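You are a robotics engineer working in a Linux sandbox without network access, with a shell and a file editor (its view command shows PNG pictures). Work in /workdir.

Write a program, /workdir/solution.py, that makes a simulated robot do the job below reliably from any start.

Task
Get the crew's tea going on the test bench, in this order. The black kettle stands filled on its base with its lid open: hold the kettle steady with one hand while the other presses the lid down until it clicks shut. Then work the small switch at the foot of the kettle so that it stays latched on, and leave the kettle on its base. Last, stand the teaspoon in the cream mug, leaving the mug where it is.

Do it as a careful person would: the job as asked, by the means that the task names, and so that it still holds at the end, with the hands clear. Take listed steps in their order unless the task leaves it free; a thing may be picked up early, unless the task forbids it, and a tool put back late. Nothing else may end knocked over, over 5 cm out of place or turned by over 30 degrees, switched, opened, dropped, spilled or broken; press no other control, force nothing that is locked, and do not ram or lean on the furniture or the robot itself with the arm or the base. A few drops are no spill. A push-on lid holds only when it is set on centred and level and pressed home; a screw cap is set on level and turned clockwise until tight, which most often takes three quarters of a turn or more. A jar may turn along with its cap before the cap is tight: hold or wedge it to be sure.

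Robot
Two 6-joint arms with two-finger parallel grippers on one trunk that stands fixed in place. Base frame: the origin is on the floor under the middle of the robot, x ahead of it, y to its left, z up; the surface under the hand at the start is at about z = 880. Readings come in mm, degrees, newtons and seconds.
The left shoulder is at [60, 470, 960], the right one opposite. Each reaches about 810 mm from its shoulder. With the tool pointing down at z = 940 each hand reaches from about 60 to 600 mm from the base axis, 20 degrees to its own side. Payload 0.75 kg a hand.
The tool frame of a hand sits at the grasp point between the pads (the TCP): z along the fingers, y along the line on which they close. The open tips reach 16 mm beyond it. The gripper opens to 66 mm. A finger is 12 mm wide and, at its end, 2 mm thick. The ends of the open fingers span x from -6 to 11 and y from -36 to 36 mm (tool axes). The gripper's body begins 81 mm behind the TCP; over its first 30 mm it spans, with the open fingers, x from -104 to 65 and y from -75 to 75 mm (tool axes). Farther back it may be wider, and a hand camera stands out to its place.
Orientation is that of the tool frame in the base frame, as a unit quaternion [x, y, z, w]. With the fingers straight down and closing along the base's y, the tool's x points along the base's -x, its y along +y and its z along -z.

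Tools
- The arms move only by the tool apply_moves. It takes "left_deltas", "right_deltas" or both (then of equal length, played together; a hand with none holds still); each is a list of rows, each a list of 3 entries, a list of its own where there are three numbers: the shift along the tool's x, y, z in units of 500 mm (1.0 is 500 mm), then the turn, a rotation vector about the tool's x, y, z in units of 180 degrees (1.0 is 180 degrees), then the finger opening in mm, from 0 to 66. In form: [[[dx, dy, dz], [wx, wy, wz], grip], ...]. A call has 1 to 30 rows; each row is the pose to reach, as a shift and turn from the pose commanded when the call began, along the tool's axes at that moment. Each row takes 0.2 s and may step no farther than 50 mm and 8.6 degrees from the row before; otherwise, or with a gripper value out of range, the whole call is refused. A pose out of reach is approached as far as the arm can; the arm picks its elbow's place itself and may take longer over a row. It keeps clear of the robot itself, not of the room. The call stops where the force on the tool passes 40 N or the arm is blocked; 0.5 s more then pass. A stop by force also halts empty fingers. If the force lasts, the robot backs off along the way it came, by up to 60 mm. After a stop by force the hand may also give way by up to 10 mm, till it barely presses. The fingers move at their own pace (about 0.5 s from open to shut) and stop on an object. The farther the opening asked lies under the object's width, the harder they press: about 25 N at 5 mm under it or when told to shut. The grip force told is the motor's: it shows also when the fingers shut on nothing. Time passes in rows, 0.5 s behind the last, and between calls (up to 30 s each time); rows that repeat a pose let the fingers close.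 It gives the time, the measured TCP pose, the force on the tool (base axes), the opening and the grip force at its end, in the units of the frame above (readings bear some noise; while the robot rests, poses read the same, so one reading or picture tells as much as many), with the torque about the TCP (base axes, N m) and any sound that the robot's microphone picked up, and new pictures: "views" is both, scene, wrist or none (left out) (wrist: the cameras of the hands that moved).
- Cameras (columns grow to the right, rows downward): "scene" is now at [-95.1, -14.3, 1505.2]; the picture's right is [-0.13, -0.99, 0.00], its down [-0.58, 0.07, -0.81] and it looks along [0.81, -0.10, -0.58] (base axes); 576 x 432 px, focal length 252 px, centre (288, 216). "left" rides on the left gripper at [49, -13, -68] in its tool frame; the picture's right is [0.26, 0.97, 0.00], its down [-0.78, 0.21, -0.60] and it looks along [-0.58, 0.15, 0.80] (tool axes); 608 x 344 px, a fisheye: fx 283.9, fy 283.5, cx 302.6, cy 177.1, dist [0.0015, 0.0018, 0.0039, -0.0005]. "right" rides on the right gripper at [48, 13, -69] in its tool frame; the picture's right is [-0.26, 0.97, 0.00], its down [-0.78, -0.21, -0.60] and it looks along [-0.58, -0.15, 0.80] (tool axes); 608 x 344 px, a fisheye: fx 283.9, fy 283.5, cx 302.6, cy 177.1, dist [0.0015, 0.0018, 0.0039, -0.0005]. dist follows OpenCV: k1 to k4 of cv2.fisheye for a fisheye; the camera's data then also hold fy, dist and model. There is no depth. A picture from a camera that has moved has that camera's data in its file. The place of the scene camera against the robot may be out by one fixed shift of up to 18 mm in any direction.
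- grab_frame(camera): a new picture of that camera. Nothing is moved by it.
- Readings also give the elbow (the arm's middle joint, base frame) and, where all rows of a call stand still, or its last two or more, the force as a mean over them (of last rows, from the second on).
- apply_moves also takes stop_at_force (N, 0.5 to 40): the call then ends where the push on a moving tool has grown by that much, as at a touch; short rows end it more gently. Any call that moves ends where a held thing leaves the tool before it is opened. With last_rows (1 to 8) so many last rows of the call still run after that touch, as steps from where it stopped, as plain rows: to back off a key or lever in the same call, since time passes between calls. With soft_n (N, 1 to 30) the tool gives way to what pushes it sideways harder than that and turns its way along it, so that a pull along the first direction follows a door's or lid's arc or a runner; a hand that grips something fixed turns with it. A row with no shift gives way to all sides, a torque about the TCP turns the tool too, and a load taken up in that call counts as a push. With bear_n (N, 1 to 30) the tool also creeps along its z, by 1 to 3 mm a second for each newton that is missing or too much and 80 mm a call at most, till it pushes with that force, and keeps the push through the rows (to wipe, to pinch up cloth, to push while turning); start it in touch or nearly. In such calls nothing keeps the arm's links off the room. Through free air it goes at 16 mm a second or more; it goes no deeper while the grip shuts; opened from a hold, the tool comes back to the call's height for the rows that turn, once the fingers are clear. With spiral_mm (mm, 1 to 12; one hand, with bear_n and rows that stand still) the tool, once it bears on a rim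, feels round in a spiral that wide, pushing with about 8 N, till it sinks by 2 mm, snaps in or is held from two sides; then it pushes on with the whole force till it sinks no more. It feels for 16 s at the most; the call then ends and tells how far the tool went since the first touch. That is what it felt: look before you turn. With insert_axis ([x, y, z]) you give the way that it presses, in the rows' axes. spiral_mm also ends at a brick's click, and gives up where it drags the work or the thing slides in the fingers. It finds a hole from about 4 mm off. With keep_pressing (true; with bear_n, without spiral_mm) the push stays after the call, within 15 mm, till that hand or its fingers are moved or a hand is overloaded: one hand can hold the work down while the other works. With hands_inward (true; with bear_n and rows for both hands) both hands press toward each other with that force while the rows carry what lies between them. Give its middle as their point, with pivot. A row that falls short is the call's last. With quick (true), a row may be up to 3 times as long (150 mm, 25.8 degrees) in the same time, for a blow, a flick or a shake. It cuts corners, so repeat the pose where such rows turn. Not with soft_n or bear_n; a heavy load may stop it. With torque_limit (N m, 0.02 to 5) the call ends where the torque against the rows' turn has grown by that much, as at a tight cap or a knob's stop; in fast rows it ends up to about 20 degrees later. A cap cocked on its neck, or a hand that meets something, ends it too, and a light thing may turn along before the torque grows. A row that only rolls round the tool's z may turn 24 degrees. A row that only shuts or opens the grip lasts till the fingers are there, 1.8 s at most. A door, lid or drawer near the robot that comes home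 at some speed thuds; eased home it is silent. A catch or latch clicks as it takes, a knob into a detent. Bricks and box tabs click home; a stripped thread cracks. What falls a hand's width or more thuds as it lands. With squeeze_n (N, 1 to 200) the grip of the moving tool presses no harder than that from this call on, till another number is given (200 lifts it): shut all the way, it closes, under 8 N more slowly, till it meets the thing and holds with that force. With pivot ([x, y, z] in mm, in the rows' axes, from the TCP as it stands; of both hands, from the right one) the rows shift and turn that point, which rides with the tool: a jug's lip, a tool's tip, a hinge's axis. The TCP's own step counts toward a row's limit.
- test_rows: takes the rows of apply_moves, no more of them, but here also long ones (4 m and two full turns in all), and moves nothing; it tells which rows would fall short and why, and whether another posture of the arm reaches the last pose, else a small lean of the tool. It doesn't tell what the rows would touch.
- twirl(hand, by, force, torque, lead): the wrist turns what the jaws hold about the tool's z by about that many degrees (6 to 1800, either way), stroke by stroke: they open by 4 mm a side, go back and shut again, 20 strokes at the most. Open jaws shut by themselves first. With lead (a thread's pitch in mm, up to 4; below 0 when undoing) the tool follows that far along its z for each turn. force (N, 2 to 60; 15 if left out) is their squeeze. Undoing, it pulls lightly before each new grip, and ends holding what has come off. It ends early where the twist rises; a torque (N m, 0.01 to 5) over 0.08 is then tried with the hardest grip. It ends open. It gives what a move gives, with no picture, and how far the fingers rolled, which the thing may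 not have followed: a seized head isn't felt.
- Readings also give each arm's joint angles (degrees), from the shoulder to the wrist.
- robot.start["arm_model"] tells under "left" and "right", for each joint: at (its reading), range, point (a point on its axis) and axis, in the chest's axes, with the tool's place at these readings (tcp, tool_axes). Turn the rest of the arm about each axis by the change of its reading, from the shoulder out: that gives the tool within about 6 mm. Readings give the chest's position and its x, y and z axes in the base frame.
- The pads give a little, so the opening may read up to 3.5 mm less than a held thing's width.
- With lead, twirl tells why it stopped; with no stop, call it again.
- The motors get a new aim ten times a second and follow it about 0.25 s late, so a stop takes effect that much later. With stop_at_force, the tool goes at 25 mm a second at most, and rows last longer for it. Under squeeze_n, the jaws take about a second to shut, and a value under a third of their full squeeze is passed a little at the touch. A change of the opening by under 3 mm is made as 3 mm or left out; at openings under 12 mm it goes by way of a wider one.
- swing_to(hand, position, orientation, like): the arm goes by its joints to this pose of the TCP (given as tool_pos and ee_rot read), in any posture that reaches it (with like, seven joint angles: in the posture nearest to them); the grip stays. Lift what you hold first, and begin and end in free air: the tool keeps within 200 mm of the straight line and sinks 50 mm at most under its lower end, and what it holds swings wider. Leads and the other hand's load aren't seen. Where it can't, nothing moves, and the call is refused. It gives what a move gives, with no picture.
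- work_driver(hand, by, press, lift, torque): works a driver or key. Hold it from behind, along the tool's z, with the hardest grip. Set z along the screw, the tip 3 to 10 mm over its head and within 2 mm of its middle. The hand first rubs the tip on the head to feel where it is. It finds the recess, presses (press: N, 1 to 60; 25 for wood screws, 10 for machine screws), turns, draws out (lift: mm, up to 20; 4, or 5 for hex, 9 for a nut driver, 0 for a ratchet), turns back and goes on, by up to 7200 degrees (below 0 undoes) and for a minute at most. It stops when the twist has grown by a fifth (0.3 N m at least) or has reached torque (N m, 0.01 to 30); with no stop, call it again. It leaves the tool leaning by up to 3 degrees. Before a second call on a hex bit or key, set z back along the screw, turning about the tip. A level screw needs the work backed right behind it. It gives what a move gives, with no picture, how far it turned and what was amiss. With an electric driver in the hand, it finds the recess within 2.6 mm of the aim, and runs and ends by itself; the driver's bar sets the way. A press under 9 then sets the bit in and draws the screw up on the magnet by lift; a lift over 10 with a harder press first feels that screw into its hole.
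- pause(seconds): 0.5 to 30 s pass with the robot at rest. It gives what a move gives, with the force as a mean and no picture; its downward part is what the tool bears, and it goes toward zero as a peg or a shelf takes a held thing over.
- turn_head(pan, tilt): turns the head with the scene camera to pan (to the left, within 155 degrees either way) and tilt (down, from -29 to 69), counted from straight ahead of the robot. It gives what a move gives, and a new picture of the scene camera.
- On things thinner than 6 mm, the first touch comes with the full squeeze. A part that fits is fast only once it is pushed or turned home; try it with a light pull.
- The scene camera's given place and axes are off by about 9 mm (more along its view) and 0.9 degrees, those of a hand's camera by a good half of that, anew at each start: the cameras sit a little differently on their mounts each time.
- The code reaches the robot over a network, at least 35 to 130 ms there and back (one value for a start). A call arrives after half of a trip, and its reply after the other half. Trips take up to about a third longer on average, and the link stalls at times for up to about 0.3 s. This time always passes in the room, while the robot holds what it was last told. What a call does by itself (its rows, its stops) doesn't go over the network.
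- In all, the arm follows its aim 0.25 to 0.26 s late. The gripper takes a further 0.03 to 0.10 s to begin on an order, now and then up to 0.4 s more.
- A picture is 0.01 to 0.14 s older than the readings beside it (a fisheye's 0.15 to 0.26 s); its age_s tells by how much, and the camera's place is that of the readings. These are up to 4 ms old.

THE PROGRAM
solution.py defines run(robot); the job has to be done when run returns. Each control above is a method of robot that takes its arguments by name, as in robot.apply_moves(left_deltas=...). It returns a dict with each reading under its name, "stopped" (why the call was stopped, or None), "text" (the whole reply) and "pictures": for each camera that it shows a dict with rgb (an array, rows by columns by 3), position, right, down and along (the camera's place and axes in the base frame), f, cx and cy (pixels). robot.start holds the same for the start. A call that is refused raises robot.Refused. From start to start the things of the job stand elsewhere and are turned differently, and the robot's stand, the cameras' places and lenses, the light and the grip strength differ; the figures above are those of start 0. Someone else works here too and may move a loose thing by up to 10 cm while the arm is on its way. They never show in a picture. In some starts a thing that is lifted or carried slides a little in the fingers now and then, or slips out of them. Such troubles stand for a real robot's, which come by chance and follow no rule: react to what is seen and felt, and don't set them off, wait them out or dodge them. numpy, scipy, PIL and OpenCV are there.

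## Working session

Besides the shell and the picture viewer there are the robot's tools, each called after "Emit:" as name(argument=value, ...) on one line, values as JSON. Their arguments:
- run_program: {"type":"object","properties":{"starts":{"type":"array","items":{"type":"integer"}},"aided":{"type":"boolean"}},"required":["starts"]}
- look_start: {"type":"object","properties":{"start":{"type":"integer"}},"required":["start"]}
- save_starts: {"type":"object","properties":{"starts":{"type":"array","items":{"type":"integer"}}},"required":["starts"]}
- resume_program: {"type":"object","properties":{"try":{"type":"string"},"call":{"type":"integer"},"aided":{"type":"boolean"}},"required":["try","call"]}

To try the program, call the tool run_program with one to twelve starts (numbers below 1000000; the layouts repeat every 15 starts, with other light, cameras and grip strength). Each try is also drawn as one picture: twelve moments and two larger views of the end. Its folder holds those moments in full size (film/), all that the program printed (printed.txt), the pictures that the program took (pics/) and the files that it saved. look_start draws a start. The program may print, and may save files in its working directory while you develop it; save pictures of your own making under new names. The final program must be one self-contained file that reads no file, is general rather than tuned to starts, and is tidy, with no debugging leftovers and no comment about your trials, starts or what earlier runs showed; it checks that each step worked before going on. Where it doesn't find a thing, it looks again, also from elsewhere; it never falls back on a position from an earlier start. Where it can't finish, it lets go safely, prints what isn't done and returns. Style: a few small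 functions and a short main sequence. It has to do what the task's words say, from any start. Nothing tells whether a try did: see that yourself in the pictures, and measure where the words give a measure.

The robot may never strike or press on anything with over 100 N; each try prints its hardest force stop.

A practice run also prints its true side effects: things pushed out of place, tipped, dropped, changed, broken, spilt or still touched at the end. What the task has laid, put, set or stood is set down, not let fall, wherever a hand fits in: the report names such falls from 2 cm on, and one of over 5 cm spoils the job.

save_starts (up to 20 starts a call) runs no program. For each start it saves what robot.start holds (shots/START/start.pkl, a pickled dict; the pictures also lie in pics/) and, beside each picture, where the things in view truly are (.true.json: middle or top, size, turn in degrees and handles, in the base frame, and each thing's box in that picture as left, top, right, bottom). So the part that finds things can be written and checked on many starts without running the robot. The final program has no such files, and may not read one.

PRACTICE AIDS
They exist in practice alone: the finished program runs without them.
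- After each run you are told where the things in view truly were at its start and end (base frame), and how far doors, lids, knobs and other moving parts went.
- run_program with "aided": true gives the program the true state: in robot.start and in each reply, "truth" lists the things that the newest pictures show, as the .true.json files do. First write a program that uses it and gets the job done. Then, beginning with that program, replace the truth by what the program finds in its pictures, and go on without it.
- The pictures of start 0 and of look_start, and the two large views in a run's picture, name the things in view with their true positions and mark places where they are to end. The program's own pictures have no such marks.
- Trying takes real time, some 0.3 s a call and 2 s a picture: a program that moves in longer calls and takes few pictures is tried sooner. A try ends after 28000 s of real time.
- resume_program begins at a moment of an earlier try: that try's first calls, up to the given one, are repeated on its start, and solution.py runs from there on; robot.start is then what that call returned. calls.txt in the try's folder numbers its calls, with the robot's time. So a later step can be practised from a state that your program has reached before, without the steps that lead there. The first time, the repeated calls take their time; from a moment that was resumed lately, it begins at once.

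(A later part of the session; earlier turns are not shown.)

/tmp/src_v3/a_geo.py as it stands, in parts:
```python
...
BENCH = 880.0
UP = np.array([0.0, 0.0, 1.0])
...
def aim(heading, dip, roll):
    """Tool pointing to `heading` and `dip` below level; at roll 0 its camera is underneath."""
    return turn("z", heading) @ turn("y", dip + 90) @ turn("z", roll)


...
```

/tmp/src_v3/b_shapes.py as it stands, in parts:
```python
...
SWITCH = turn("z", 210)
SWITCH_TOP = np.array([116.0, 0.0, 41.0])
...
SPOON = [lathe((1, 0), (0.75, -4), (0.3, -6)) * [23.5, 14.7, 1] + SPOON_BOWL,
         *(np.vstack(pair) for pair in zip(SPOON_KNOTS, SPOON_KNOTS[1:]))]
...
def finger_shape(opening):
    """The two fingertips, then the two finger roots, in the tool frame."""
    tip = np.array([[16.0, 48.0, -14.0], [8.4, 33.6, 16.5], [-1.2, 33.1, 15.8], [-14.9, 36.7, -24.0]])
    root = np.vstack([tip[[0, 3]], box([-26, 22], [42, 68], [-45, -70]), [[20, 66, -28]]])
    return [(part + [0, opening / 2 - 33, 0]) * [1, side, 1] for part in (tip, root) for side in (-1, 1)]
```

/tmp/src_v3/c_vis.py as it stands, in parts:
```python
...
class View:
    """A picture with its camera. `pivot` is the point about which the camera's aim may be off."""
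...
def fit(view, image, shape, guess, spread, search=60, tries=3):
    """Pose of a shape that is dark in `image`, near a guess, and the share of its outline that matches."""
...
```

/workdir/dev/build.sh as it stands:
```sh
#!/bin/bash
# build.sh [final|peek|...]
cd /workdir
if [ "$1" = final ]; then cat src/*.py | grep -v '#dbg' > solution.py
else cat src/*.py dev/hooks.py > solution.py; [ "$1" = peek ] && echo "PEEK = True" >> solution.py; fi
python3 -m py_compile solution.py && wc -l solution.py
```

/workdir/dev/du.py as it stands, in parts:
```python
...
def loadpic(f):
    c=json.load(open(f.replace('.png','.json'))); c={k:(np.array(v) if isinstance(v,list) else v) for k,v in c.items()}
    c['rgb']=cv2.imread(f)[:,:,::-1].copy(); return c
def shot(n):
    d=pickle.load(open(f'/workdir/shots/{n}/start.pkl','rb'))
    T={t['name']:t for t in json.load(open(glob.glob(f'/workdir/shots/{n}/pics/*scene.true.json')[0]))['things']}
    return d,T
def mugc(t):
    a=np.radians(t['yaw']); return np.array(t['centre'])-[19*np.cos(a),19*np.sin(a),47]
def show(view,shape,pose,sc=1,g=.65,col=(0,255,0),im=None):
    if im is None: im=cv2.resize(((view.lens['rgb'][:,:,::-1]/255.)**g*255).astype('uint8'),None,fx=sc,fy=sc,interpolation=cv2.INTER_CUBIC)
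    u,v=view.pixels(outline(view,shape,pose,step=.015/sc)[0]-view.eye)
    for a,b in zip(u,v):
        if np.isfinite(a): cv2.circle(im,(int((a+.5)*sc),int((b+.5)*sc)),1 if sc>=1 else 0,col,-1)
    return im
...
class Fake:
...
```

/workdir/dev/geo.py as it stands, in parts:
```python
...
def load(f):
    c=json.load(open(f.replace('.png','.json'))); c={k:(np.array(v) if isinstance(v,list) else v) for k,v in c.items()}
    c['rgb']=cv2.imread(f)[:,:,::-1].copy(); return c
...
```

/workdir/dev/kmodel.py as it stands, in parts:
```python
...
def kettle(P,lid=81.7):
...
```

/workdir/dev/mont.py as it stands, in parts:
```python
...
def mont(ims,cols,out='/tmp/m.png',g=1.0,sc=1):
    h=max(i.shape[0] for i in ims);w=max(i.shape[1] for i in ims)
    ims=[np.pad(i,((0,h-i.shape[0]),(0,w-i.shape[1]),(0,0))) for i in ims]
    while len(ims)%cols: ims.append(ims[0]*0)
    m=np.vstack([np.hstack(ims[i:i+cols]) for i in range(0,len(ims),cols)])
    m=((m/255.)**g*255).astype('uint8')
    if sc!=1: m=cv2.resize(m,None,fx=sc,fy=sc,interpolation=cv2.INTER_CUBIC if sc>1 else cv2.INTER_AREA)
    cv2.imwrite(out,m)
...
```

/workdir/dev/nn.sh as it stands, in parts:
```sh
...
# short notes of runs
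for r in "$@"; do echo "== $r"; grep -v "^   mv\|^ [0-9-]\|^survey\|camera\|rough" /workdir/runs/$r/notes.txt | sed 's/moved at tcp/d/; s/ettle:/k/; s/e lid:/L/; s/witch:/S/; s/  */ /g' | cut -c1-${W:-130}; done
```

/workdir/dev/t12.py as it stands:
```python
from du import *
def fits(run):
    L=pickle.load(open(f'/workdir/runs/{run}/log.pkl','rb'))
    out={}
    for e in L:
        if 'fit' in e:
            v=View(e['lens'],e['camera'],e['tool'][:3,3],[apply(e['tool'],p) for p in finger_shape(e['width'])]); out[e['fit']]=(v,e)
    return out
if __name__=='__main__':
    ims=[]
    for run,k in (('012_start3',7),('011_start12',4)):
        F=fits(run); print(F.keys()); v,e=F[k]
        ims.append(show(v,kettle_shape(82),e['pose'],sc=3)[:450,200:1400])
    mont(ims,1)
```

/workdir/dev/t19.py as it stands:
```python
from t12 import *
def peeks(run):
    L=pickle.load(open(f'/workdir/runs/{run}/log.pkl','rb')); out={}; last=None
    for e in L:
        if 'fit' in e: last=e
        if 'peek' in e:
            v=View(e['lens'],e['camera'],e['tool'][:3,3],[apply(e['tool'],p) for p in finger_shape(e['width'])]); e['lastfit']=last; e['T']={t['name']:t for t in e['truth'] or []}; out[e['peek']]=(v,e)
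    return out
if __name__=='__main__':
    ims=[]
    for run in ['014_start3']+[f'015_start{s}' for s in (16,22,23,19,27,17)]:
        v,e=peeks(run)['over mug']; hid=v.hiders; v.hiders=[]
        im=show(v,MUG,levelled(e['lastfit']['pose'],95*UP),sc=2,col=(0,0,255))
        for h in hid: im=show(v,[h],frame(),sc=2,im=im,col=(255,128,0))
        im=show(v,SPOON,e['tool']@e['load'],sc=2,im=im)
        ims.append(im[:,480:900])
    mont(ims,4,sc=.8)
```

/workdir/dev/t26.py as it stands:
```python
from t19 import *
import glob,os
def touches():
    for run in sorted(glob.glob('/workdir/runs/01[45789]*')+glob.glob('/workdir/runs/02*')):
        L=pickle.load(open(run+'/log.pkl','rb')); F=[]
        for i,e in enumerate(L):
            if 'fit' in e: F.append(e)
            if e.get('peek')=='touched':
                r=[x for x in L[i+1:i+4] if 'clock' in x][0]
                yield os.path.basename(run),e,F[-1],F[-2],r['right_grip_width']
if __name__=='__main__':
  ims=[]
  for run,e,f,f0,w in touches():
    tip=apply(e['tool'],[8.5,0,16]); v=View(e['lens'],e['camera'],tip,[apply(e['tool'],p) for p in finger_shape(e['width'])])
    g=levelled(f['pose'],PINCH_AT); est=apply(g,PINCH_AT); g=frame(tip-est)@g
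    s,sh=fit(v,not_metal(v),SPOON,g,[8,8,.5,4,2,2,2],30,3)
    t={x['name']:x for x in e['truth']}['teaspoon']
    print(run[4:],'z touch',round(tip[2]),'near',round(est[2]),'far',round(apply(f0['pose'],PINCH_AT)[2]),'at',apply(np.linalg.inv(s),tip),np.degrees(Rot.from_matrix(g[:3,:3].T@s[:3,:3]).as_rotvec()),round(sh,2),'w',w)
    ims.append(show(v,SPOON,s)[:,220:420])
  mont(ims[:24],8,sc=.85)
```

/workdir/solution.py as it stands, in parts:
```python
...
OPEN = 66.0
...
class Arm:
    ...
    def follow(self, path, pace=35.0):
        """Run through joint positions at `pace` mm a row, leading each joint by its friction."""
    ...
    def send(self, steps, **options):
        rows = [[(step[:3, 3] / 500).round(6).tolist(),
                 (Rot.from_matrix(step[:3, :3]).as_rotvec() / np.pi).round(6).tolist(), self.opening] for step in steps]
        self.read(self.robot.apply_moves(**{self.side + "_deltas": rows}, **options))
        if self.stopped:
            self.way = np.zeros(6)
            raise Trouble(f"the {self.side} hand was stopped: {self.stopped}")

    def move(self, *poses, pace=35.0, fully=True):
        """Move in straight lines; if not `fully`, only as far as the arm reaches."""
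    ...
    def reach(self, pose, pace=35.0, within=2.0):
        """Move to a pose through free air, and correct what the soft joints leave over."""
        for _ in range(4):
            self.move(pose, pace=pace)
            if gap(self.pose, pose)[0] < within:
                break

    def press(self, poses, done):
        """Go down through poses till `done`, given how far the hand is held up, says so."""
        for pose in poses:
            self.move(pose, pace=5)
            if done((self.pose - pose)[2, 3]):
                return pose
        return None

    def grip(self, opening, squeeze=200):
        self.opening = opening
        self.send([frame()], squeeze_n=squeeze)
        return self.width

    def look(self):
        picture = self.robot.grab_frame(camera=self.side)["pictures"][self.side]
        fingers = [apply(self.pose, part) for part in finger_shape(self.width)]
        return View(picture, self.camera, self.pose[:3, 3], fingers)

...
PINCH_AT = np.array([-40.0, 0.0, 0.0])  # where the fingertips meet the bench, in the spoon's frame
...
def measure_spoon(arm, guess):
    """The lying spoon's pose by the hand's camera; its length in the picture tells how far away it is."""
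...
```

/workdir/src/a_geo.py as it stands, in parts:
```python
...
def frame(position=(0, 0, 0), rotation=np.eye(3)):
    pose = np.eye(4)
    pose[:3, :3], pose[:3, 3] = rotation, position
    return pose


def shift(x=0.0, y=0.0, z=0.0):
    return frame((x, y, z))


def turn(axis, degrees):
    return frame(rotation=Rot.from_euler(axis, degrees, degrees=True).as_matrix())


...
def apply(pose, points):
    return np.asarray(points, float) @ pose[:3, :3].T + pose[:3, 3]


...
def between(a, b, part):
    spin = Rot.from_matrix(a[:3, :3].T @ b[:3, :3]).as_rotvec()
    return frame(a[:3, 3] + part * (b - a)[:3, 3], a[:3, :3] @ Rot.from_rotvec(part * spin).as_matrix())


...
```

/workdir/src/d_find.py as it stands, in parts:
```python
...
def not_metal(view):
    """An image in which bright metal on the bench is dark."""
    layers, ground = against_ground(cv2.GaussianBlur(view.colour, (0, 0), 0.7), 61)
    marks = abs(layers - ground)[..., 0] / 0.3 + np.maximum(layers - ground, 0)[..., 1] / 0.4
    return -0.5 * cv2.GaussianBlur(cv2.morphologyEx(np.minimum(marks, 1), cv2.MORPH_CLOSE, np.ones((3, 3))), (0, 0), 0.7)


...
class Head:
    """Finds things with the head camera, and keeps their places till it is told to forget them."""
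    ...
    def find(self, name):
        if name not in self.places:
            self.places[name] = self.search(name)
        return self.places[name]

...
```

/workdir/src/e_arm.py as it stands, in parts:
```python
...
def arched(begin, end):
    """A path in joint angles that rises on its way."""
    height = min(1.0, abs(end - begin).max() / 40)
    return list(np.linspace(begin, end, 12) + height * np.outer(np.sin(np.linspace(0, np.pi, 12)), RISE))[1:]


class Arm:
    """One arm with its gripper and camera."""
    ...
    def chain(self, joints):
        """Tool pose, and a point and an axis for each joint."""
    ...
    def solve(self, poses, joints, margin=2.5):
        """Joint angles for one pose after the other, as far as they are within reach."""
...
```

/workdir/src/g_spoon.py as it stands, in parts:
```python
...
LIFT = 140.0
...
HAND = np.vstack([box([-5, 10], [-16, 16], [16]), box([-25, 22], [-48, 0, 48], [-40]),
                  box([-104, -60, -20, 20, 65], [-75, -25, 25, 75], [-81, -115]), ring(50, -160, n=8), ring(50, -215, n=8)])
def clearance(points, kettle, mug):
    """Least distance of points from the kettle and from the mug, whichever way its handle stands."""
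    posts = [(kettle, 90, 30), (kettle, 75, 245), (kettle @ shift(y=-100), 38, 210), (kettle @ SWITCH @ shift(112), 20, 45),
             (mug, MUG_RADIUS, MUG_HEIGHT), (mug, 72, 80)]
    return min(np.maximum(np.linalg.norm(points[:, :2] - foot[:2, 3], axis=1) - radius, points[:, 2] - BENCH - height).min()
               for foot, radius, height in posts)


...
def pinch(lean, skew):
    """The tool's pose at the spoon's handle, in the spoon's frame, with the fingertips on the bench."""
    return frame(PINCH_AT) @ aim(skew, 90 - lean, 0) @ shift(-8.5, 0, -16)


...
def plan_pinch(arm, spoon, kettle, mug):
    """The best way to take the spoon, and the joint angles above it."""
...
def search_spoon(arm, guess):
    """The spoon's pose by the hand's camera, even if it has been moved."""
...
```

```bash
cd /workdir/dev; cat > t28.py <<'E'
from t19 import *
A=Arm(Fake(0),'right'); rng=np.random.default_rng(0)
def line(j,poses):
    cur=A.chain(j)[0]; L=[]
    for p in poses:
        L+=[between(cur,p,(i+1)/12) for i in range(12)]; cur=p
    P=A.solve(L,j,1); return P[-1]
bad=0;n=0
for s in range(15):
    d,T=shot(s); k=T['kettle']['centre']; kettle=shift(k[0],k[1]+31,BENCH); mug=frame(mugc(T['mug'])); t=T['teaspoon']
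    on_switch = SWITCH @ frame(SWITCH_TOP) @ aim(180, 55, 90) @ shift(-3.5, 0, -16); near = kettle@shift(z=8) @ on_switch @ shift(z=-45)
    back=near@shift(z=-100); j0=line(A.home,[kettle @ shift(-130, -200, 240) @ aim(60, 50, 130),near,back,shift(z=BENCH+270-back[2,3])@back])
    o=[]
    for i in range(4):
        off=(0,0) if i==0 else rng.uniform(-70,70,2)
        spoon=shift(t['centre'][0]+off[0],t['centre'][1]+off[1],BENCH)@turn('z',t['yaw'])
        if clearance(apply(spoon,[[-70,0,0],[0,0,0],[70,0,0]]),kettle,mug)<0: continue
        try: g,ab=plan_pinch(A,spoon,kettle,mug)
        except Trouble: o.append('none'); continue
        c=[clearance(apply(A.chain(j)[0],HAND),kettle,mug) for j in arched(j0,ab)]
        c2=min(clearance(apply(spoon@g@shift(z=-z),HAND),kettle,mug) for z in (0,30,60,100))
        o.append((round(np.degrees(np.arccos(-g[2,2]))),int(min(c)),int(c2),int(abs(ab-j0).max())))
    print(s,*o)
E
python3 t28.py
```

```text
0 (30, 42, 27, 43) (10, 51, 13, 66) (30, 77, 5, 30) (0, 5, -23, 54)
1 (20, 117, 47, 152) (20, 106, 34, 149) (20, 100, 34, 143) (10, 109, 35, 165)
2 (10, 91, 35, 39)
3 (10, 76, 35, 23) (10, 106, 43, 21) (10, 123, 60, 24) (10, 46, 36, 27)
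4 (0, 68, 9, 36) (0, 69, 5, 40) (0, 38, -17, 39)
5 (10, 86, 27, 216) (30, 73, 17, 249) (10, 112, 62, 204) (10, 92, 33, 220)
6 (0, 36, 17, 160) (20, 60, 20, 166) (10, 52, -10, 157) (0, 37, 17, 163)
7 (0, 36, 14, 290) (0, 39, 17, 293) none (0, 22, -2, 272)
8 (0, 62, 17, 30) (0, 40, 40, 25) (0, 63, -3, 38) (0, 58, 0, 42)
9 (10, 67, 11, 173) (30, 92, 28, 205) (0, 47, 17, 163) (20, 98, 34, 187)
10 (30, 101, 27, 68) (30, 107, 42, 52) (20, 90, 41, 59) (30, 98, 36, 51)
11 (20, 81, 34, 61) (20, 94, 43, 56) (10, 69, 35, 72)
12 (10, 64, 64, 24) (10, 43, 40, 20) (10, 69, 69, 25) (0, 36, 18, 29)
13 (20, 31, 31, 22) (0, 36, -6, 35) (0, 36, 17, 32) (0, 35, 9, 28)
14 (10, 52, 5, 198) (30, 59, 12, 214) (20, 60, 14, 199)
```

```bash
cd /workdir; dev/build.sh peek
```

```text
966 solution.py
```

Emit:
run_program(starts=[36,40,41], aided=true)

```text
start 36: the program ran to its end; ended at 140 s after 91 calls; force stops 0; side effects: none; picture: runs/019_start36/film.png
truly, at the start (base frame, mm): kettle middle [420.0, 119.0, 994.0], turned -90.0 degrees; kettle lid middle [421.0, 97.0, 1152.0], turned to 81.7 degrees (shut 0.0, open 82.0); kettle switch middle [323.0, 95.0, 918.0], turned to 0.0 degrees (shut 0.0, open 14.0); teaspoon middle [273.0, -15.0, 887.0], turned 89.0 degrees; mug middle [413.0, -130.0, 927.0], turned 90.0 degrees; heat gun middle [599.0, 464.0, 908.0], turned -90.0 degrees; lid middle [660.0, -580.0, 1023.0], turned -90.0 degrees; chain link middle [614.0, -381.0, 890.0], turned to 0.0 degrees (shut -50.0, open 50.0); workshop rag middle [550.0, -690.0, 883.0], its own corners [[470.0, -629.0, 881.0], [470.0, -635.0, 883.0], [473.0, -635.0, 884.0], [477.0, -630.0, 886.0]], 27% lying open; chain link middle [617.0, -365.0, 890.0], turned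 to -0.0 degrees (shut -50.0, open 50.0); brake fluid bottle middle [660.0, -580.0, 954.0], turned -90.0 degrees; tool battery pack middle [630.0, 340.0, 911.0], turned -86.0 degrees; kettle base middle [420.0, 150.0, 891.0], turned -90.0 degrees; chain offcut middle [622.0, -342.0, 890.0], turned -101.0 degrees; chain link middle [626.0, -319.0, 890.0], turned to -0.0 degrees (shut -50.0, open 50.0)
truly, at the end (base frame, mm): kettle middle [421.0, 120.0, 994.0], turned -91.0 degrees; kettle lid middle [422.0, 148.0, 1095.0], turned to -0.0 degrees (shut 0.0, open 82.0); kettle switch middle [325.0, 97.0, 909.0], turned to 14.0 degrees (shut 0.0, open 14.0); teaspoon middle [398.0, -115.0, 954.0], turned -106.0 degrees; mug middle [406.0, -124.0, 927.0], turned 90.0 degrees; fairing fastener middle [590.0, -214.0, 886.0], turned -62.0 degrees; chain link middle [626.0, -319.0, 890.0], turned to -0.0 degrees (shut -50.0, open 50.0); chain offcut middle [622.0, -342.0, 890.0], turned -101.0 degrees; chain link middle [614.0, -381.0, 890.0], turned to 0.0 degrees (shut -50.0, open 50.0); fairing fastener middle [650.0, -202.0, 886.0], turned -76.0 degrees; heat gun trigger middle [578.0, 494.0, 907.0], slid to -0.0 (shut 0.0, open 4.0); heat gun middle [599.0, 464.0, 908.0], turned -90.0 degrees; chain link middle [685.0, -319.0, 890.0], turned to 0.0 degrees (shut -50.0, open 50.0); ride height shim middle [545.0, 10.0, 883.0], turned -90.0 degrees; chain offcut middle [689.0, -342.0, 890.0], turned -81.0 degrees; used brake pad middle [621.0, -30.0, 883.0], turned -102.0 degrees
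truly, parts that move: kettle lid turns from 0 (shut) to 82 (open) degrees: 81.7 at the start, -0 to 82 on the way, -0 at the end; kettle switch turns from 0 (shut) to 14 (open) degrees: 0 at the start, 0 to 14 on the way, 14 at the end; chain link turns from -50 (shut) to 50 (open) degrees: 0 at the start, 0 to 0 on the way, 0 at the end; chain link turns from -50 (shut) to 50 (open) degrees: -0 at the start, -0 to -0 on the way, -0 at the end; chain link turns from -50 (shut) to 50 (open) degrees: -0 at the start, -0 to -0 on the way, -0 at the end; chain link turns from -50 (shut) to 50 (open) degrees: -0 at the start, -0 to -0 on the way, -0 at the end; heat gun trigger slides from 0 (shut) to 4 (open) mm: -0 at the start, -0 to -0 on the way, -0 at the end; chain link turns from -50 (shut) to 50 (open) degrees: 0 at the start, 0 to 0 on the way, 0 at the end
The lid is shut, the kettle was switched on and the spoon stands in the mug.

start 40: the program ran to its end; ended at 235 s after 172 calls; force stops 0; side effects: none; picture: runs/019_start40/film.png
truly, at the start (base frame, mm): kettle middle [370.0, 69.0, 994.0], turned -90.0 degrees; kettle lid middle [371.0, 47.0, 1152.0], turned to 81.7 degrees (shut 0.0, open 82.0); kettle switch middle [273.0, 45.0, 918.0], turned to 0.0 degrees (shut 0.0, open 14.0); teaspoon middle [309.0, -88.0, 887.0], turned 1.0 degrees; mug middle [391.0, -272.0, 927.0], turned -77.0 degrees; heat gun trigger middle [528.0, 444.0, 907.0], slid to -0.0 (shut 0.0, open 4.0); heat gun middle [549.0, 414.0, 908.0], turned -90.0 degrees; lid middle [610.0, -630.0, 1023.0], turned -90.0 degrees; chain link middle [564.0, -431.0, 890.0], turned to 0.0 degrees (shut -50.0, open 50.0); chain link middle [567.0, -415.0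, 890.0], turned to -0.0 degrees (shut -50.0, open 50.0); chain offcut middle [572.0, -392.0, 890.0], turned -101.0 degrees; chain link middle [576.0, -369.0, 890.0], turned to -0.0 degrees (shut -50.0, open 50.0); piston middle [510.0, 700.0, 902.0], turned -90.0 degrees; brake fluid bottle middle [610.0, -630.0, 954.0], turned -90.0 degrees; fairing fastener middle [540.0, -264.0, 886.0], turned -62.0 degrees; tool battery pack middle [580.0, 290.0, 911.0], turned -86.0 degrees
truly, at the end (base frame, mm): kettle middle [374.0, 70.0, 994.0], turned -91.0 degrees; kettle lid middle [375.0, 98.0, 1095.0], turned to -0.0 degrees (shut 0.0, open 82.0); kettle switch middle [277.0, 48.0, 918.0], turned to -0.0 degrees (shut 0.0, open 14.0); teaspoon middle [402.0, -236.0, 952.0], turned -106.0 degrees; mug middle [391.0, -272.0, 927.0], turned -77.0 degrees; chain offcut middle [572.0, -392.0, 890.0], turned -101.0 degrees; chain link middle [564.0, -431.0, 890.0], turned to 0.0 degrees (shut -50.0, open 50.0); chain link middle [576.0, -369.0, 890.0], turned to -0.0 degrees (shut -50.0, open 50.0); fairing fastener middle [540.0, -264.0, 886.0], turned -62.0 degrees; heat gun trigger middle [528.0, 444.0, 907.0], slid to -0.0 (shut 0.0, open 4.0); heat gun middle [549.0, 414.0, 908.0], turned -90.0 degrees; fairing fastener middle [600.0, -252.0, 886.0], turned -76.0 degrees; chain link middle [635.0, -369.0, 890.0], turned to 0.0 degrees (shut -50.0, open 50.0); chain offcut middle [639.0, -392.0, 890.0], turned -81.0 degrees; lid middle [610.0, -630.0, 1023.0], turned -90.0 degrees; chain link middle [645.0, -431.0, 890.0], turned to -0.0 degrees (shut -50.0, open 50.0)
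truly, parts that move: kettle lid turns from 0 (shut) to 82 (open) degrees: 81.7 at the start, -0 to 82 on the way, -0 at the end; kettle switch turns from 0 (shut) to 14 (open) degrees: 0 at the start, 0 to 14 on the way, -0 at the end; heat gun trigger slides from 0 (shut) to 4 (open) mm: -0 at the start, -0 to -0 on the way, -0 at the end; chain link turns from -50 (shut) to 50 (open) degrees: 0 at the start, 0 to 0 on the way, 0 at the end; chain link turns from -50 (shut) to 50 (open) degrees: -0 at the start, -0 to -0 on the way, -0 at the end; chain link turns from -50 (shut) to 50 (open) degrees: -0 at the start, -0 to -0 on the way, -0 at the end; chain link turns from -50 (shut) to 50 (open) degrees: -0 at the start, -0 to -0 on the way, -0 at the end; chain link turns from -50 (shut) to 50 (open) degrees: 0 at the start, 0 to 0 on the way, 0 at the end
the spoon is not between the fingers
the spoon is not between the fingers
the spoon is not between the fingers
the spoon is not between the fingers
the spoon is not between the fingers
the spoon could not be picked up
The lid is shut, the kettle was switched on and the spoon stands in the mug.

start 41: the program ran to its end; ended at 133 s after 93 calls; force stops 0; side effects: none; picture: runs/019_start41/film.png
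truly, at the start (base frame, mm): kettle middle [470.0, 69.0, 994.0], turned -90.0 degrees; kettle lid middle [471.0, 47.0, 1152.0], turned to 81.7 degrees (shut 0.0, open 82.0); kettle switch middle [373.0, 45.0, 918.0], turned to 0.0 degrees (shut 0.0, open 14.0); teaspoon middle [360.0, -71.0, 887.0], turned 2.0 degrees; mug middle [500.0, -240.0, 927.0], turned -44.0 degrees; heat gun middle [649.0, 414.0, 908.0], turned -90.0 degrees
truly, at the end (base frame, mm): kettle middle [473.0, 70.0, 994.0], turned -92.0 degrees; kettle lid middle [474.0, 98.0, 1095.0], turned to -0.0 degrees (shut 0.0, open 82.0); kettle switch middle [376.0, 50.0, 909.0], turned to 14.0 degrees (shut 0.0, open 14.0); teaspoon middle [497.0, -209.0, 950.0], turned -116.0 degrees; mug middle [500.0, -240.0, 927.0], turned -44.0 degrees; fairing fastener middle [640.0, -264.0, 886.0], turned -62.0 degrees; chain offcut middle [672.0, -392.0, 890.0], turned -101.0 degrees; fairing fastener middle [700.0, -252.0, 886.0], turned -76.0 degrees; chain link middle [735.0, -369.0, 890.0], turned to 0.0 degrees (shut -50.0, open 50.0); heat gun trigger middle [628.0, 444.0, 907.0], slid to -0.0 (shut 0.0, open 4.0); fairing fastener middle [760.0, -240.0, 886.0], turned -90.0 degrees; heat gun middle [649.0, 414.0, 908.0], turned -90.0 degrees; sample cup middle [740.0, -530.0, 903.0], turned -90.0 degrees; ride height shim middle [595.0, -40.0, 883.0], turned -90.0 degrees; used brake pad middle [671.0, -80.0, 883.0], turned -102.0 degrees; brake fluid bottle middle [710.0, -630.0, 954.0], turned -90.0 degrees
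truly, parts that move: kettle lid turns from 0 (shut) to 82 (open) degrees: 81.7 at the start, -0 to 82 on the way, -0 at the end; kettle switch turns from 0 (shut) to 14 (open) degrees: 0 at the start, 0 to 14 on the way, 14 at the end; chain link turns from -50 (shut) to 50 (open) degrees: -0 at the start, -0 to -0 on the way, -0 at the end; chain link turns from -50 (shut) to 50 (open) degrees: -0 at the start, -0 to -0 on the way, -0 at the end; heat gun trigger slides from 0 (shut) to 4 (open) mm: -0 at the start, -0 to -0 on the way, -0 at the end; rivet press lever turns from 0 (shut) to 80 (open) degrees: -0 at the start, -0 to -0 on the way, -0 at the end; chain link turns from -50 (shut) to 50 (open) degrees: 0 at the start, 0 to 0 on the way, 0 at the end; chain link turns from -50 (shut) to 50 (open) degrees: 0 at the start, 0 to 0 on the way, 0 at the end
The lid is shut, the kettle was switched on and the spoon stands in the mug.
```

```bash
cd /workdir/dev; python3 rep.py 019_start{36,40,41} | grep -v AGAIN; grep -h "^width" ../runs/019_start40/notes.txt | tr '\n' ' '; sed -i "s#glob.glob('/workdir/runs/01\[45789\]\*')+glob.glob('/workdir/runs/02\*')#glob.glob('/workdir/runs/'+sys.argv[1]+'*')#; s/'far',round(apply(f0\['pose'\],PINCH_AT)\[2\]),/'true',t['centre'],t['yaw'],t['tilt'],'lean',round(np.degrees(np.arccos(-e['tool'][2,2]))),/" t26.py; python3 t26.py 019; grep -h "^fit [345] " ../runs/019*/notes.txt | sed 's/  */ /g; s/moved at tcp/d/'
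```

```text
019_start36 clicks 42.40 86.90 end 139.90 lamp 0.00 0.53 slant 10 load 0.63 -3 below 370 0.47 shows 1.05 minfit 0.75 rough 0.61 spoon 0.71 over mug [-13  13 139] in mug [-12  13  20] w 6.5 6.5
019_start40 clicks 41.20 89.20 200.50 end 234.90 lamp 0.04 0.44 slant 10 load 0.66 -2 below 338 0.81 shows 0.53 minfit 0.68 rough 0.79 0.78 0.80 0.74 0.80 0.71 spoon 0.88 0.80 over mug [  9 -11 140] in mug [ 9 -5 18] w 6.0 6.0
      TROUBLE the spoon could not be picked up
019_start41 clicks 41.80 89.60 end 133.30 lamp 0.02 0.52 slant 10 load 0.65 1 below 244 0.62 shows 0.39 minfit 0.68 rough 0.76 spoon 0.66 over mug [ -3  -9 140] in mug [-1 -7 16] w 6.6 6.3
width 1.80 width 1.50 width 1.80 width 1.50 width 1.50 start36 z touch 882 near 879 true [273.0, -15.0, 887.0] 89.0 0 lean 0 at [-31.3   1.5   0.1] [ 1.3  3.5 -0.7] 0.79 w 6.5
start40 z touch 883 near 881 true [309.0, -88.0, 887.0] 1.0 0 lean 30 at [-27.8  -0.4  -0.1] [-0.9 -1.8  0.4] 0.68 w 1.8
start40 z touch 883 near 881 true [311.0, -97.0, 887.0] 0.0 13 lean 30 at [-28.6   0.5   0.2] [-1.1  0.2 -0.4] 0.76 w 1.5
start40 z touch 884 near 881 true [313.0, -105.0, 887.0] 3.0 5 lean 31 at [-25.6   0.2  -0.2] [ 0.8 -1.6  0.3] 0.81 w 1.8
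start40 z touch 883 near 880 true [316.0, -112.0, 887.0] -1.0 13 lean 30 at [-27.2   0.1   0.3] [-1.   0.5 -0.5] 0.73 w 1.5
start40 z touch 883 near 880 true [317.0, -116.0, 887.0] -1.0 13 lean 30 at [-29.2   0.8   0.1] [-1.5 -0.4 -1. ] 0.73 w 1.5
start40 z touch 883 near 880 true [318.0, -128.0, 887.0] 0.0 18 lean 31 at [-27.4  -0.8   0.3] [1.5 0.3 0.7] 0.57 w 6.0
start41 z touch 882 near 881 true [360.0, -71.0, 887.0] 2.0 0 lean 31 at [-30.5  -1.2  -0. ] [-0.3  0.5 -0.6] 0.63 w 6.6
fit 3 l [420.6 153.5 876.1] [-1.8 0.3 1.9] d [10.3 14.9 -2.1] 0.88
fit 4 l [426.2 146.4 878.1] [-2.5 -0.9 1.2] d [-1.4 -2.6 0.7] 0.80
fit 5 l [426.9 142.5 875.7] [-3.1 -1.2 0.5] d [-1.8 -0. -2.1] 0.93
fit 3 l [338.7 79. 857.2] [-3.8 4.2 1.1] d [ -4.8 -9.5 -11.6] 0.88
fit 4 l [353.2 83.8 854.9] [-3.2 3.5 0.9] d [10.5 2.1 -3.7] 0.79
fit 5 l [353.7 82.5 858.1] [-3.9 3.6 -0.1] d [-0.5 3.1 3.9] 0.91
fit 3 l [463. 113.6 858.4] [-0.1 3.8 -0.5] d [ 1.5 16. -13.1] 0.86
fit 4 l [477.2 115.6 861.4] [-0.7 1. 1.2] d [ 2. 2.5 -0.4] 0.76
fit 5 l [466.1 113.7 865.3] [-0.4 2.5 1.6] d [-3.1 -3.4 4.6] 0.96
```

View /tmp/m.png

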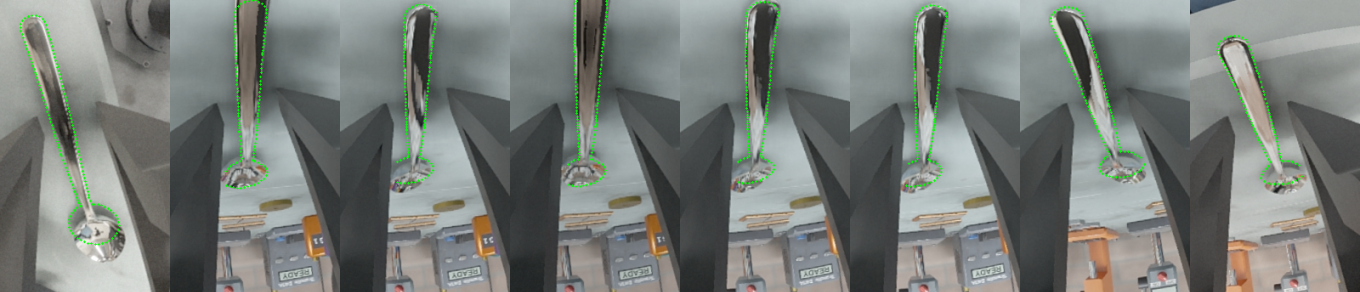

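```bash
cd /workdir; cat > dev/e5.py <<'E'

def T(arm):
    t=[x for x in arm.robot.grab_frame(camera="right").get("truth",[]) if x["name"]=="teaspoon"]
    return (np.array(t[0]["centre"],int).tolist(),t[0]["yaw"],t[0]["tilt"]) if t else None
def run(robot):
    global PINCH_AT
    left, arm = Arm(robot, "left"), Arm(robot, "right"); head = Head(robot, (left, arm))
    kettle, mug, spoon = head.find("open kettle"), head.find("mug"), head.find("spoon")
    out=[]
    try:
      for rep in range(2):
        for name,squeezes,up in VARIANTS:
            arm.opening=OPEN
            grasp, above = plan_pinch(arm, spoon, kettle, mug)
            arm.follow(arched(arm.joints, above)); spoon=search_spoon(arm,spoon)
            arm.reach(spoon @ grasp @ shift(z=-55), within=8)
            spoon = measure_spoon(arm, arm.look(), spoon, 36)
            arm.opening = 38
            arm.reach(shift(z=13) @ spoon @ grasp, pace=18, within=6)
            pose = measure_spoon(arm, arm.look(), spoon, 24) @ grasp
            arm.opening = 24
            arm.move(shift(z=6) @ pose, pace=5)
            pressed = arm.press([shift(z=z) @ pose for z in range(2, -24, -4)], lambda lag: lag > 3)
            arm.send([np.linalg.inv(pressed) @ arm.pose] * 2)
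            if up: arm.move(shift(z=up)@arm.pose)
            p0=arm.pose; t0=T(arm); f=arm.last["right_contact_force"] if "right_contact_force" in arm.last else None; ws=[]
            for q in squeezes: ws+=[arm.grip(0,q),T(arm)[2]]
            d=apply(np.linalg.inv(p0),arm.pose[:3,3]); p1=arm.pose
            try:
                arm.move(shift(z=60)@arm.pose,pace=20); arm.send([frame()]*10); t2=T(arm); w2=arm.width
                arm.move(shift(z=2)@p1,pace=12)
            except Trouble: t2=w2='slip'
            out.append(f"{name} lean {np.degrees(np.arccos(-grasp[2,2])):.0f} t0 {t0[2]} fz {f[2]} -> {ws} shift {d} lifted {w2} {t2}")
            arm.grip(24); arm.move(arm.pose@shift(z=-100),fully=False)
    except Exception: out.append(traceback.format_exc())
    open("notes.txt", "w").write("\n".join(out) + "\n")
VARIANTS=[("full",[200],0),("6+200",[6,200],0),("6",[6],0),("12",[12],0),("up",[200],1.5),("up6+15",[6,15],1.5)]
E
cat src/*.py dev/hooks.py dev/e5.py > solution.py
```

```text
(no output)
```

Emit:
run_program(starts=[40], aided=true)

```text
start 40: the program ran to its end; ended at 312 s after 240 calls; force stops 0; side effects: none; picture: runs/020_start40/film.png
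truly, at the start (base frame, mm): kettle middle [370.0, 69.0, 994.0], turned -90.0 degrees; kettle lid middle [371.0, 47.0, 1152.0], turned to 81.7 degrees (shut 0.0, open 82.0); kettle switch middle [273.0, 45.0, 918.0], turned to 0.0 degrees (shut 0.0, open 14.0); teaspoon middle [309.0, -88.0, 887.0], turned 1.0 degrees; mug middle [391.0, -272.0, 927.0], turned -77.0 degrees; heat gun trigger middle [528.0, 444.0, 907.0], slid to -0.0 (shut 0.0, open 4.0); heat gun middle [549.0, 414.0, 908.0], turned -90.0 degrees; lid middle [610.0, -630.0, 1023.0], turned -90.0 degrees; chain link middle [564.0, -431.0, 890.0], turned to 0.0 degrees (shut -50.0, open 50.0); chain link middle [567.0, -415.0, 890.0], turned to -0.0 degrees (shut -50.0, open 50.0); chain offcut middle [572.0, -392.0, 890.0], turned -101.0 degrees; chain link middle [576.0, -369.0, 890.0], turned to -0.0 degrees (shut -50.0, open 50.0); piston middle [510.0, 700.0, 902.0], turned -90.0 degrees; brake fluid bottle middle [610.0, -630.0, 954.0], turned -90.0 degrees; fairing fastener middle [540.0, -264.0, 886.0], turned -62.0 degrees; tool battery pack middle [580.0, 290.0, 911.0], turned -86.0 degrees
truly, at the end (base frame, mm): kettle middle [370.0, 69.0, 994.0], turned -90.0 degrees; kettle lid middle [371.0, 47.0, 1152.0], turned to 81.8 degrees (shut 0.0, open 82.0); kettle switch middle [273.0, 45.0, 918.0], turned to 0.0 degrees (shut 0.0, open 14.0); teaspoon middle [311.0, -78.0, 887.0], turned 13.0 degrees; mug middle [391.0, -272.0, 927.0], turned -77.0 degrees; kettle base middle [370.0, 100.0, 891.0], turned -90.0 degrees; ride height shim middle [495.0, -40.0, 883.0], turned -90.0 degrees; heat gun trigger middle [528.0, 444.0, 907.0], slid to -0.0 (shut 0.0, open 4.0); heat gun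 middle [549.0, 414.0, 908.0], turned -90.0 degrees; used brake pad middle [571.0, -80.0, 883.0], turned -102.0 degrees; fairing fastener middle [540.0, -264.0, 886.0], turned -62.0 degrees; data logger middle [560.0, 70.0, 919.0], turned -82.0 degrees; piston middle [510.0, 700.0, 902.0], turned -90.0 degrees; fairing fastener middle [600.0, -252.0, 886.0], turned -76.0 degrees; tool battery pack middle [580.0, 290.0, 911.0], turned -86.0 degrees; sleeved sensor adaptor middle [595.0, 615.0, 886.0], turned -86.0 degrees
truly, parts that move: kettle lid turns from 0 (shut) to 82 (open) degrees: 81.7 at the start, 81.7 to 81.8 on the way, 81.8 at the end; kettle switch turns from 0 (shut) to 14 (open) degrees: 0 at the start, 0 to 0 on the way, 0 at the end; heat gun trigger slides from 0 (shut) to 4 (open) mm: -0 at the start, -0 to -0 on the way, -0 at the end; chain link turns from -50 (shut) to 50 (open) degrees: 0 at the start, 0 to 0 on the way, 0 at the end; chain link turns from -50 (shut) to 50 (open) degrees: -0 at the start, -0 to -0 on the way, -0 at the end; chain link turns from -50 (shut) to 50 (open) degrees: -0 at the start, -0 to -0 on the way, -0 at the end
```

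```bash
cd /workdir; cat runs/020_start40/notes.txt | sed 's/  */ /g'
```

```text
full lean 30 t0 0 fz 12.5 -> [1.8, 87] shift [-0.1 1.5 -0. ] lifted 1.8 ([308, -84, 947], 7.0, 87)
6+200 lean 30 t0 18 fz 6.1 -> [7.0, 18, 7.0, 18] shift [ 0.7 1.8 -0.3] lifted slip slip
6 lean 30 t0 0 fz 12.0 -> [2.2, 87] shift [ 0.5 1.7 -0.1] lifted 2.2 ([301, -79, 946], -1.0, 87)
12 lean 30 t0 18 fz 11.6 -> [2.0, 87] shift [-0.1 1.4 0. ] lifted 1.8 ([305, -82, 947], -13.0, 88)
up lean 30 t0 18 fz -3.0 -> [1.5, 90] shift [-0.5 -0.3 -0.3] lifted 1.5 ([305, -85, 949], -1.0, 90)
up6+15 lean 30 t0 0 fz -3.6 -> [2.0, 86, 2.0, 86] shift [-1. -0.8 -0.5] lifted 2.0 ([304, -69, 949], 12.0, 86)
full lean 30 t0 18 fz 9.3 -> [6.2, 18] shift [ 0.5 0.5 -0.2] lifted 6.2 ([305, -78, 944], -5.0, 18)
6+200 lean 30 t0 18 fz 7.2 -> [6.8, 10, 6.8, 10] shift [ 0.7 2.2 -0.6] lifted 6.8 ([305, -71, 942], 5.0, 10)
6 lean 30 t0 0 fz 13.2 -> [2.0, 87] shift [-0.1 2.2 0.2] lifted 2.0 ([308, -63, 946], 12.0, 87)
12 lean 30 t0 18 fz 7.1 -> [6.5, 18] shift [ 0.8 0.8 -0.2] lifted 6.5 ([310, -76, 944], 3.0, 18)
up lean 30 t0 18 fz -3.4 -> [6.5, 1] shift [ 0.3 0.1 -0.3] lifted 6.5 ([307, -69, 946], 15.0, 2)
up6+15 lean 30 t0 0 fz -4.0 -> [1.5, 86, 1.8, 86] shift [-1.1 -0.8 -0.2] lifted 1.8 ([307, -64, 949], 20.0, 86)
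```

```bash
cd /workdir/dev; ls ../runs/020_start40/pics | grep png | head -24 | tr '\n' ' '; python3 - <<'E'
from t19 import *
fs=sorted(f for f in glob.glob('/workdir/runs/020_start40/pics/*right.png'))
print(len(fs))
ims=[((cv2.imread(f)/255.)**.65*255).astype('uint8')[:,220:420] for f in fs[4:7]+fs[19:21]+fs[39:42]]
mont(ims,8,sc=.95)
E
```

```text
000_left.png 000_right.png 000_scene.png 001_scene.png 002_scene.png 003_scene.png 006_right.png 008_right.png 010_right.png 016_right.png 018_right.png 022_right.png 029_right.png 031_right.png 033_right.png 039_right.png 042_right.png 044_right.png 050_right.png 053_right.png 055_right.png 061_right.png 063_right.png 067_right.png 76
```

View /tmp/m.png

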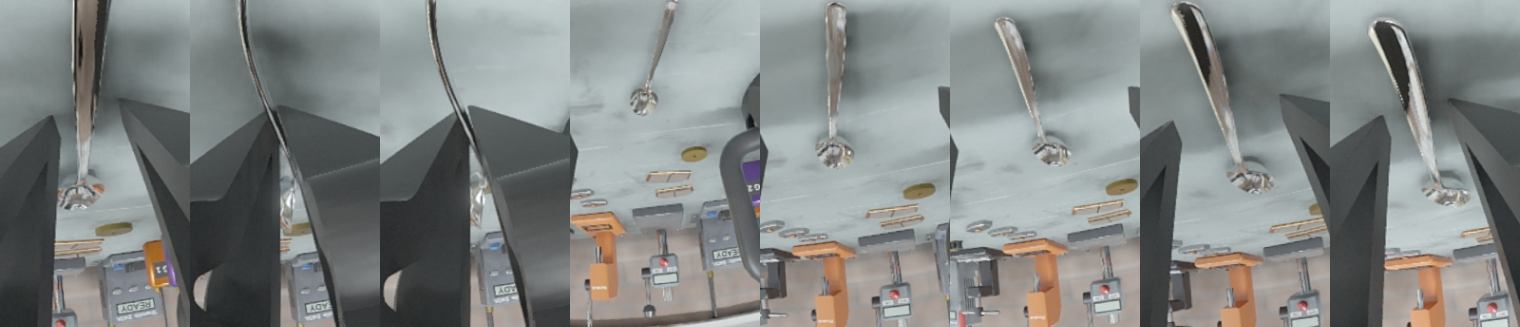

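```bash
cd /workdir/dev; cat > t29.py <<'E'
from t19 import *
A=Arm(Fake(0),'right')
for s in range(15):
    d,T=shot(s); k=T['kettle']['centre']; kettle=shift(k[0],k[1]+31,BENCH); mug=frame(mugc(T['mug'])); t=T['teaspoon']
    spoon=shift(t['centre'][0],t['centre'][1],BENCH)@turn('z',t['yaw']); o=[]
    for lean in (0,10,20,30,38):
        r=[]
        for skew in (0,14,-14):
            best=None
            for roll in (100,-100):
                pose = spoon @ pinch(lean, skew); poses = [pose @ shift(z=-150), pose @ shift(z=-60), pose, shift(z=LIFT) @ pose]
                path=A.solve(poses, A.home + [45, 30, 0, 0, -30, roll], margin=8)
                if len(path)==4 and min(j[4] for j in path)>12: best=min(clearance(apply(p,HAND),kettle,mug) for p in poses)
            r.append('-' if best is None else str(int(best)))
        o.append('/'.join(r))
    g,_=plan_pinch(A,spoon,kettle,mug)
    print(s,t['yaw'],*o,'chosen',round(np.degrees(np.arccos(-g[2,2]))),round(np.degrees(np.arcsin(g[0,1]))))
E
python3 t29.py; grep -n "HAND =" -A1 ../src/g_spoon.py
```

```text
0 -23.0 17/17/17 20/15/20 20/20/20 27/18/20 29/18/20 chosen 30 0
1 59.0 8/13/17 26/23/35 47/38/49 60/57/60 -/65/- chosen 20 0
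2 -34.0 17/17/17 35/35/35 49/49/49 67/61/61 86/81/68 chosen 10 0
3 -64.0 17/29/17 35/48/35 45/55/49 38/54/- 26/54/- chosen 10 0
4 -70.0 9/13/5 5/12/5 7/7/-8 -1/11/- -/12/- chosen 0 0
5 112.0 27/17/32 27/11/31 26/11/31 27/12/34 26/12/38 chosen 10 0
6 89.0 17/17/8 5/5/15 -3/-8/17 -4/-20/15 -4/-24/15 chosen 0 0
7 -160.0 14/4/18 -/-/- -/-/- -/-/- -/-/- chosen 0 0
8 -111.0 17/17/- 14/15/- 1/-14/- -/-/- -/-/- chosen 0 0
9 86.0 9/7/6 11/5/6 7/-1/7 3/-1/10 9/-10/13 chosen 10 0
10 1.0 -16/-24/-5 -26/-14/-3 -12/4/-5 9/27/0 28/46/14 chosen 30 -14
11 2.0 -5/6/-10 13/24/1 34/45/19 57/60/41 67/70/54 chosen 20 0
12 -62.0 71/71/70 64/73/44 64/72/35 56/62/32 43/58/24 chosen 10 0
13 -73.0 19/17/27 13/27/0 13/31/-11 -/26/- -/-/- chosen 20 -14
14 92.0 7/4/5 5/5/5 -8/-8/-8 -24/-24/-20 -36/-38/-26 chosen 10 0
7:HAND = np.vstack([box([-5, 10], [-16, 16], [16]), box([-25, 22], [-48, 0, 48], [-40]),
8-                  box([-104, -60, -20, 20, 65], [-75, -25, 25, 75], [-81, -115]), ring(50, -160, n=8), ring(50, -215, n=8)])
```

```bash
cd /workdir/dev; cat > t30.py <<'E'
from t19 import *
d=shot(0)[0]; A=Arm(Fake(0),'right')
def campose(p): return frame(p['position'],Rot.from_matrix(np.c_[p['right'],p['down'],p['along']]).as_matrix())
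L=pickle.load(open('/workdir/runs/019_start40/log.pkl','rb')); e=[e for e in L if e.get('peek')=='touched'][0]
mount=np.linalg.inv(e['tool'])@campose(e['lens']); cam=e['camera']
def on_side(way):
    return frame(PINCH_AT + 7.4*UP) @ turn("y", -5.3) @ turn("x", 90*way) @ turn("y", 9.4) @ frame(-PINCH_AT - 4.5*UP)
fs=sorted(glob.glob('/workdir/runs/020_start40/pics/*right.png')); ims=[]
idx=[5,6,18,19,24,25,30,31,36,37,38,57,58,73,74,75]
for i in idx:
    p=loadpic(fs[i]); tool=campose(p)@np.linalg.inv(mount)
    v=View(p,cam,tool[:3,3],[apply(tool,q) for q in finger_shape(2)]); r=[]; im=None
    img=not_metal(v)
    for way in (1,-1):
        g=tool@np.linalg.inv(pinch(30,0))@on_side(way)
        s,sh=fit(v,img,SPOON[1:3],g,[1,1,1,.5,.5,.5,.5],6,1); r.append(round(float(sh),2)); im=show(v,SPOON,g,im=im,col=(0,255,0) if way>0 else (0,0,255))
    print(i,r,end='; '); ims.append(im[:,220:380])
mont(ims,8,sc=.9)
E
python3 t30.py
```

```text
5 [0.57, 0.68]; 6 [0.46, 0.88]; 18 [0.48, 0.85]; 19 [0.11, 0.19]; 24 [0.36, 0.86]; 25 [0.18, 0.26]; 30 [0.83, 0.47]; 31 [0.0, 0.0]; 36 [0.48, 0.79]; 37 [0.46, 0.83]; 38 [0.04, 0.11]; 57 [0.05, 0.8]; 58 [0.34, 0.25]; 73 [0.38, 0.84]; 74 [0.4, 0.88]; 75 [0.39, 0.91]; 
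```

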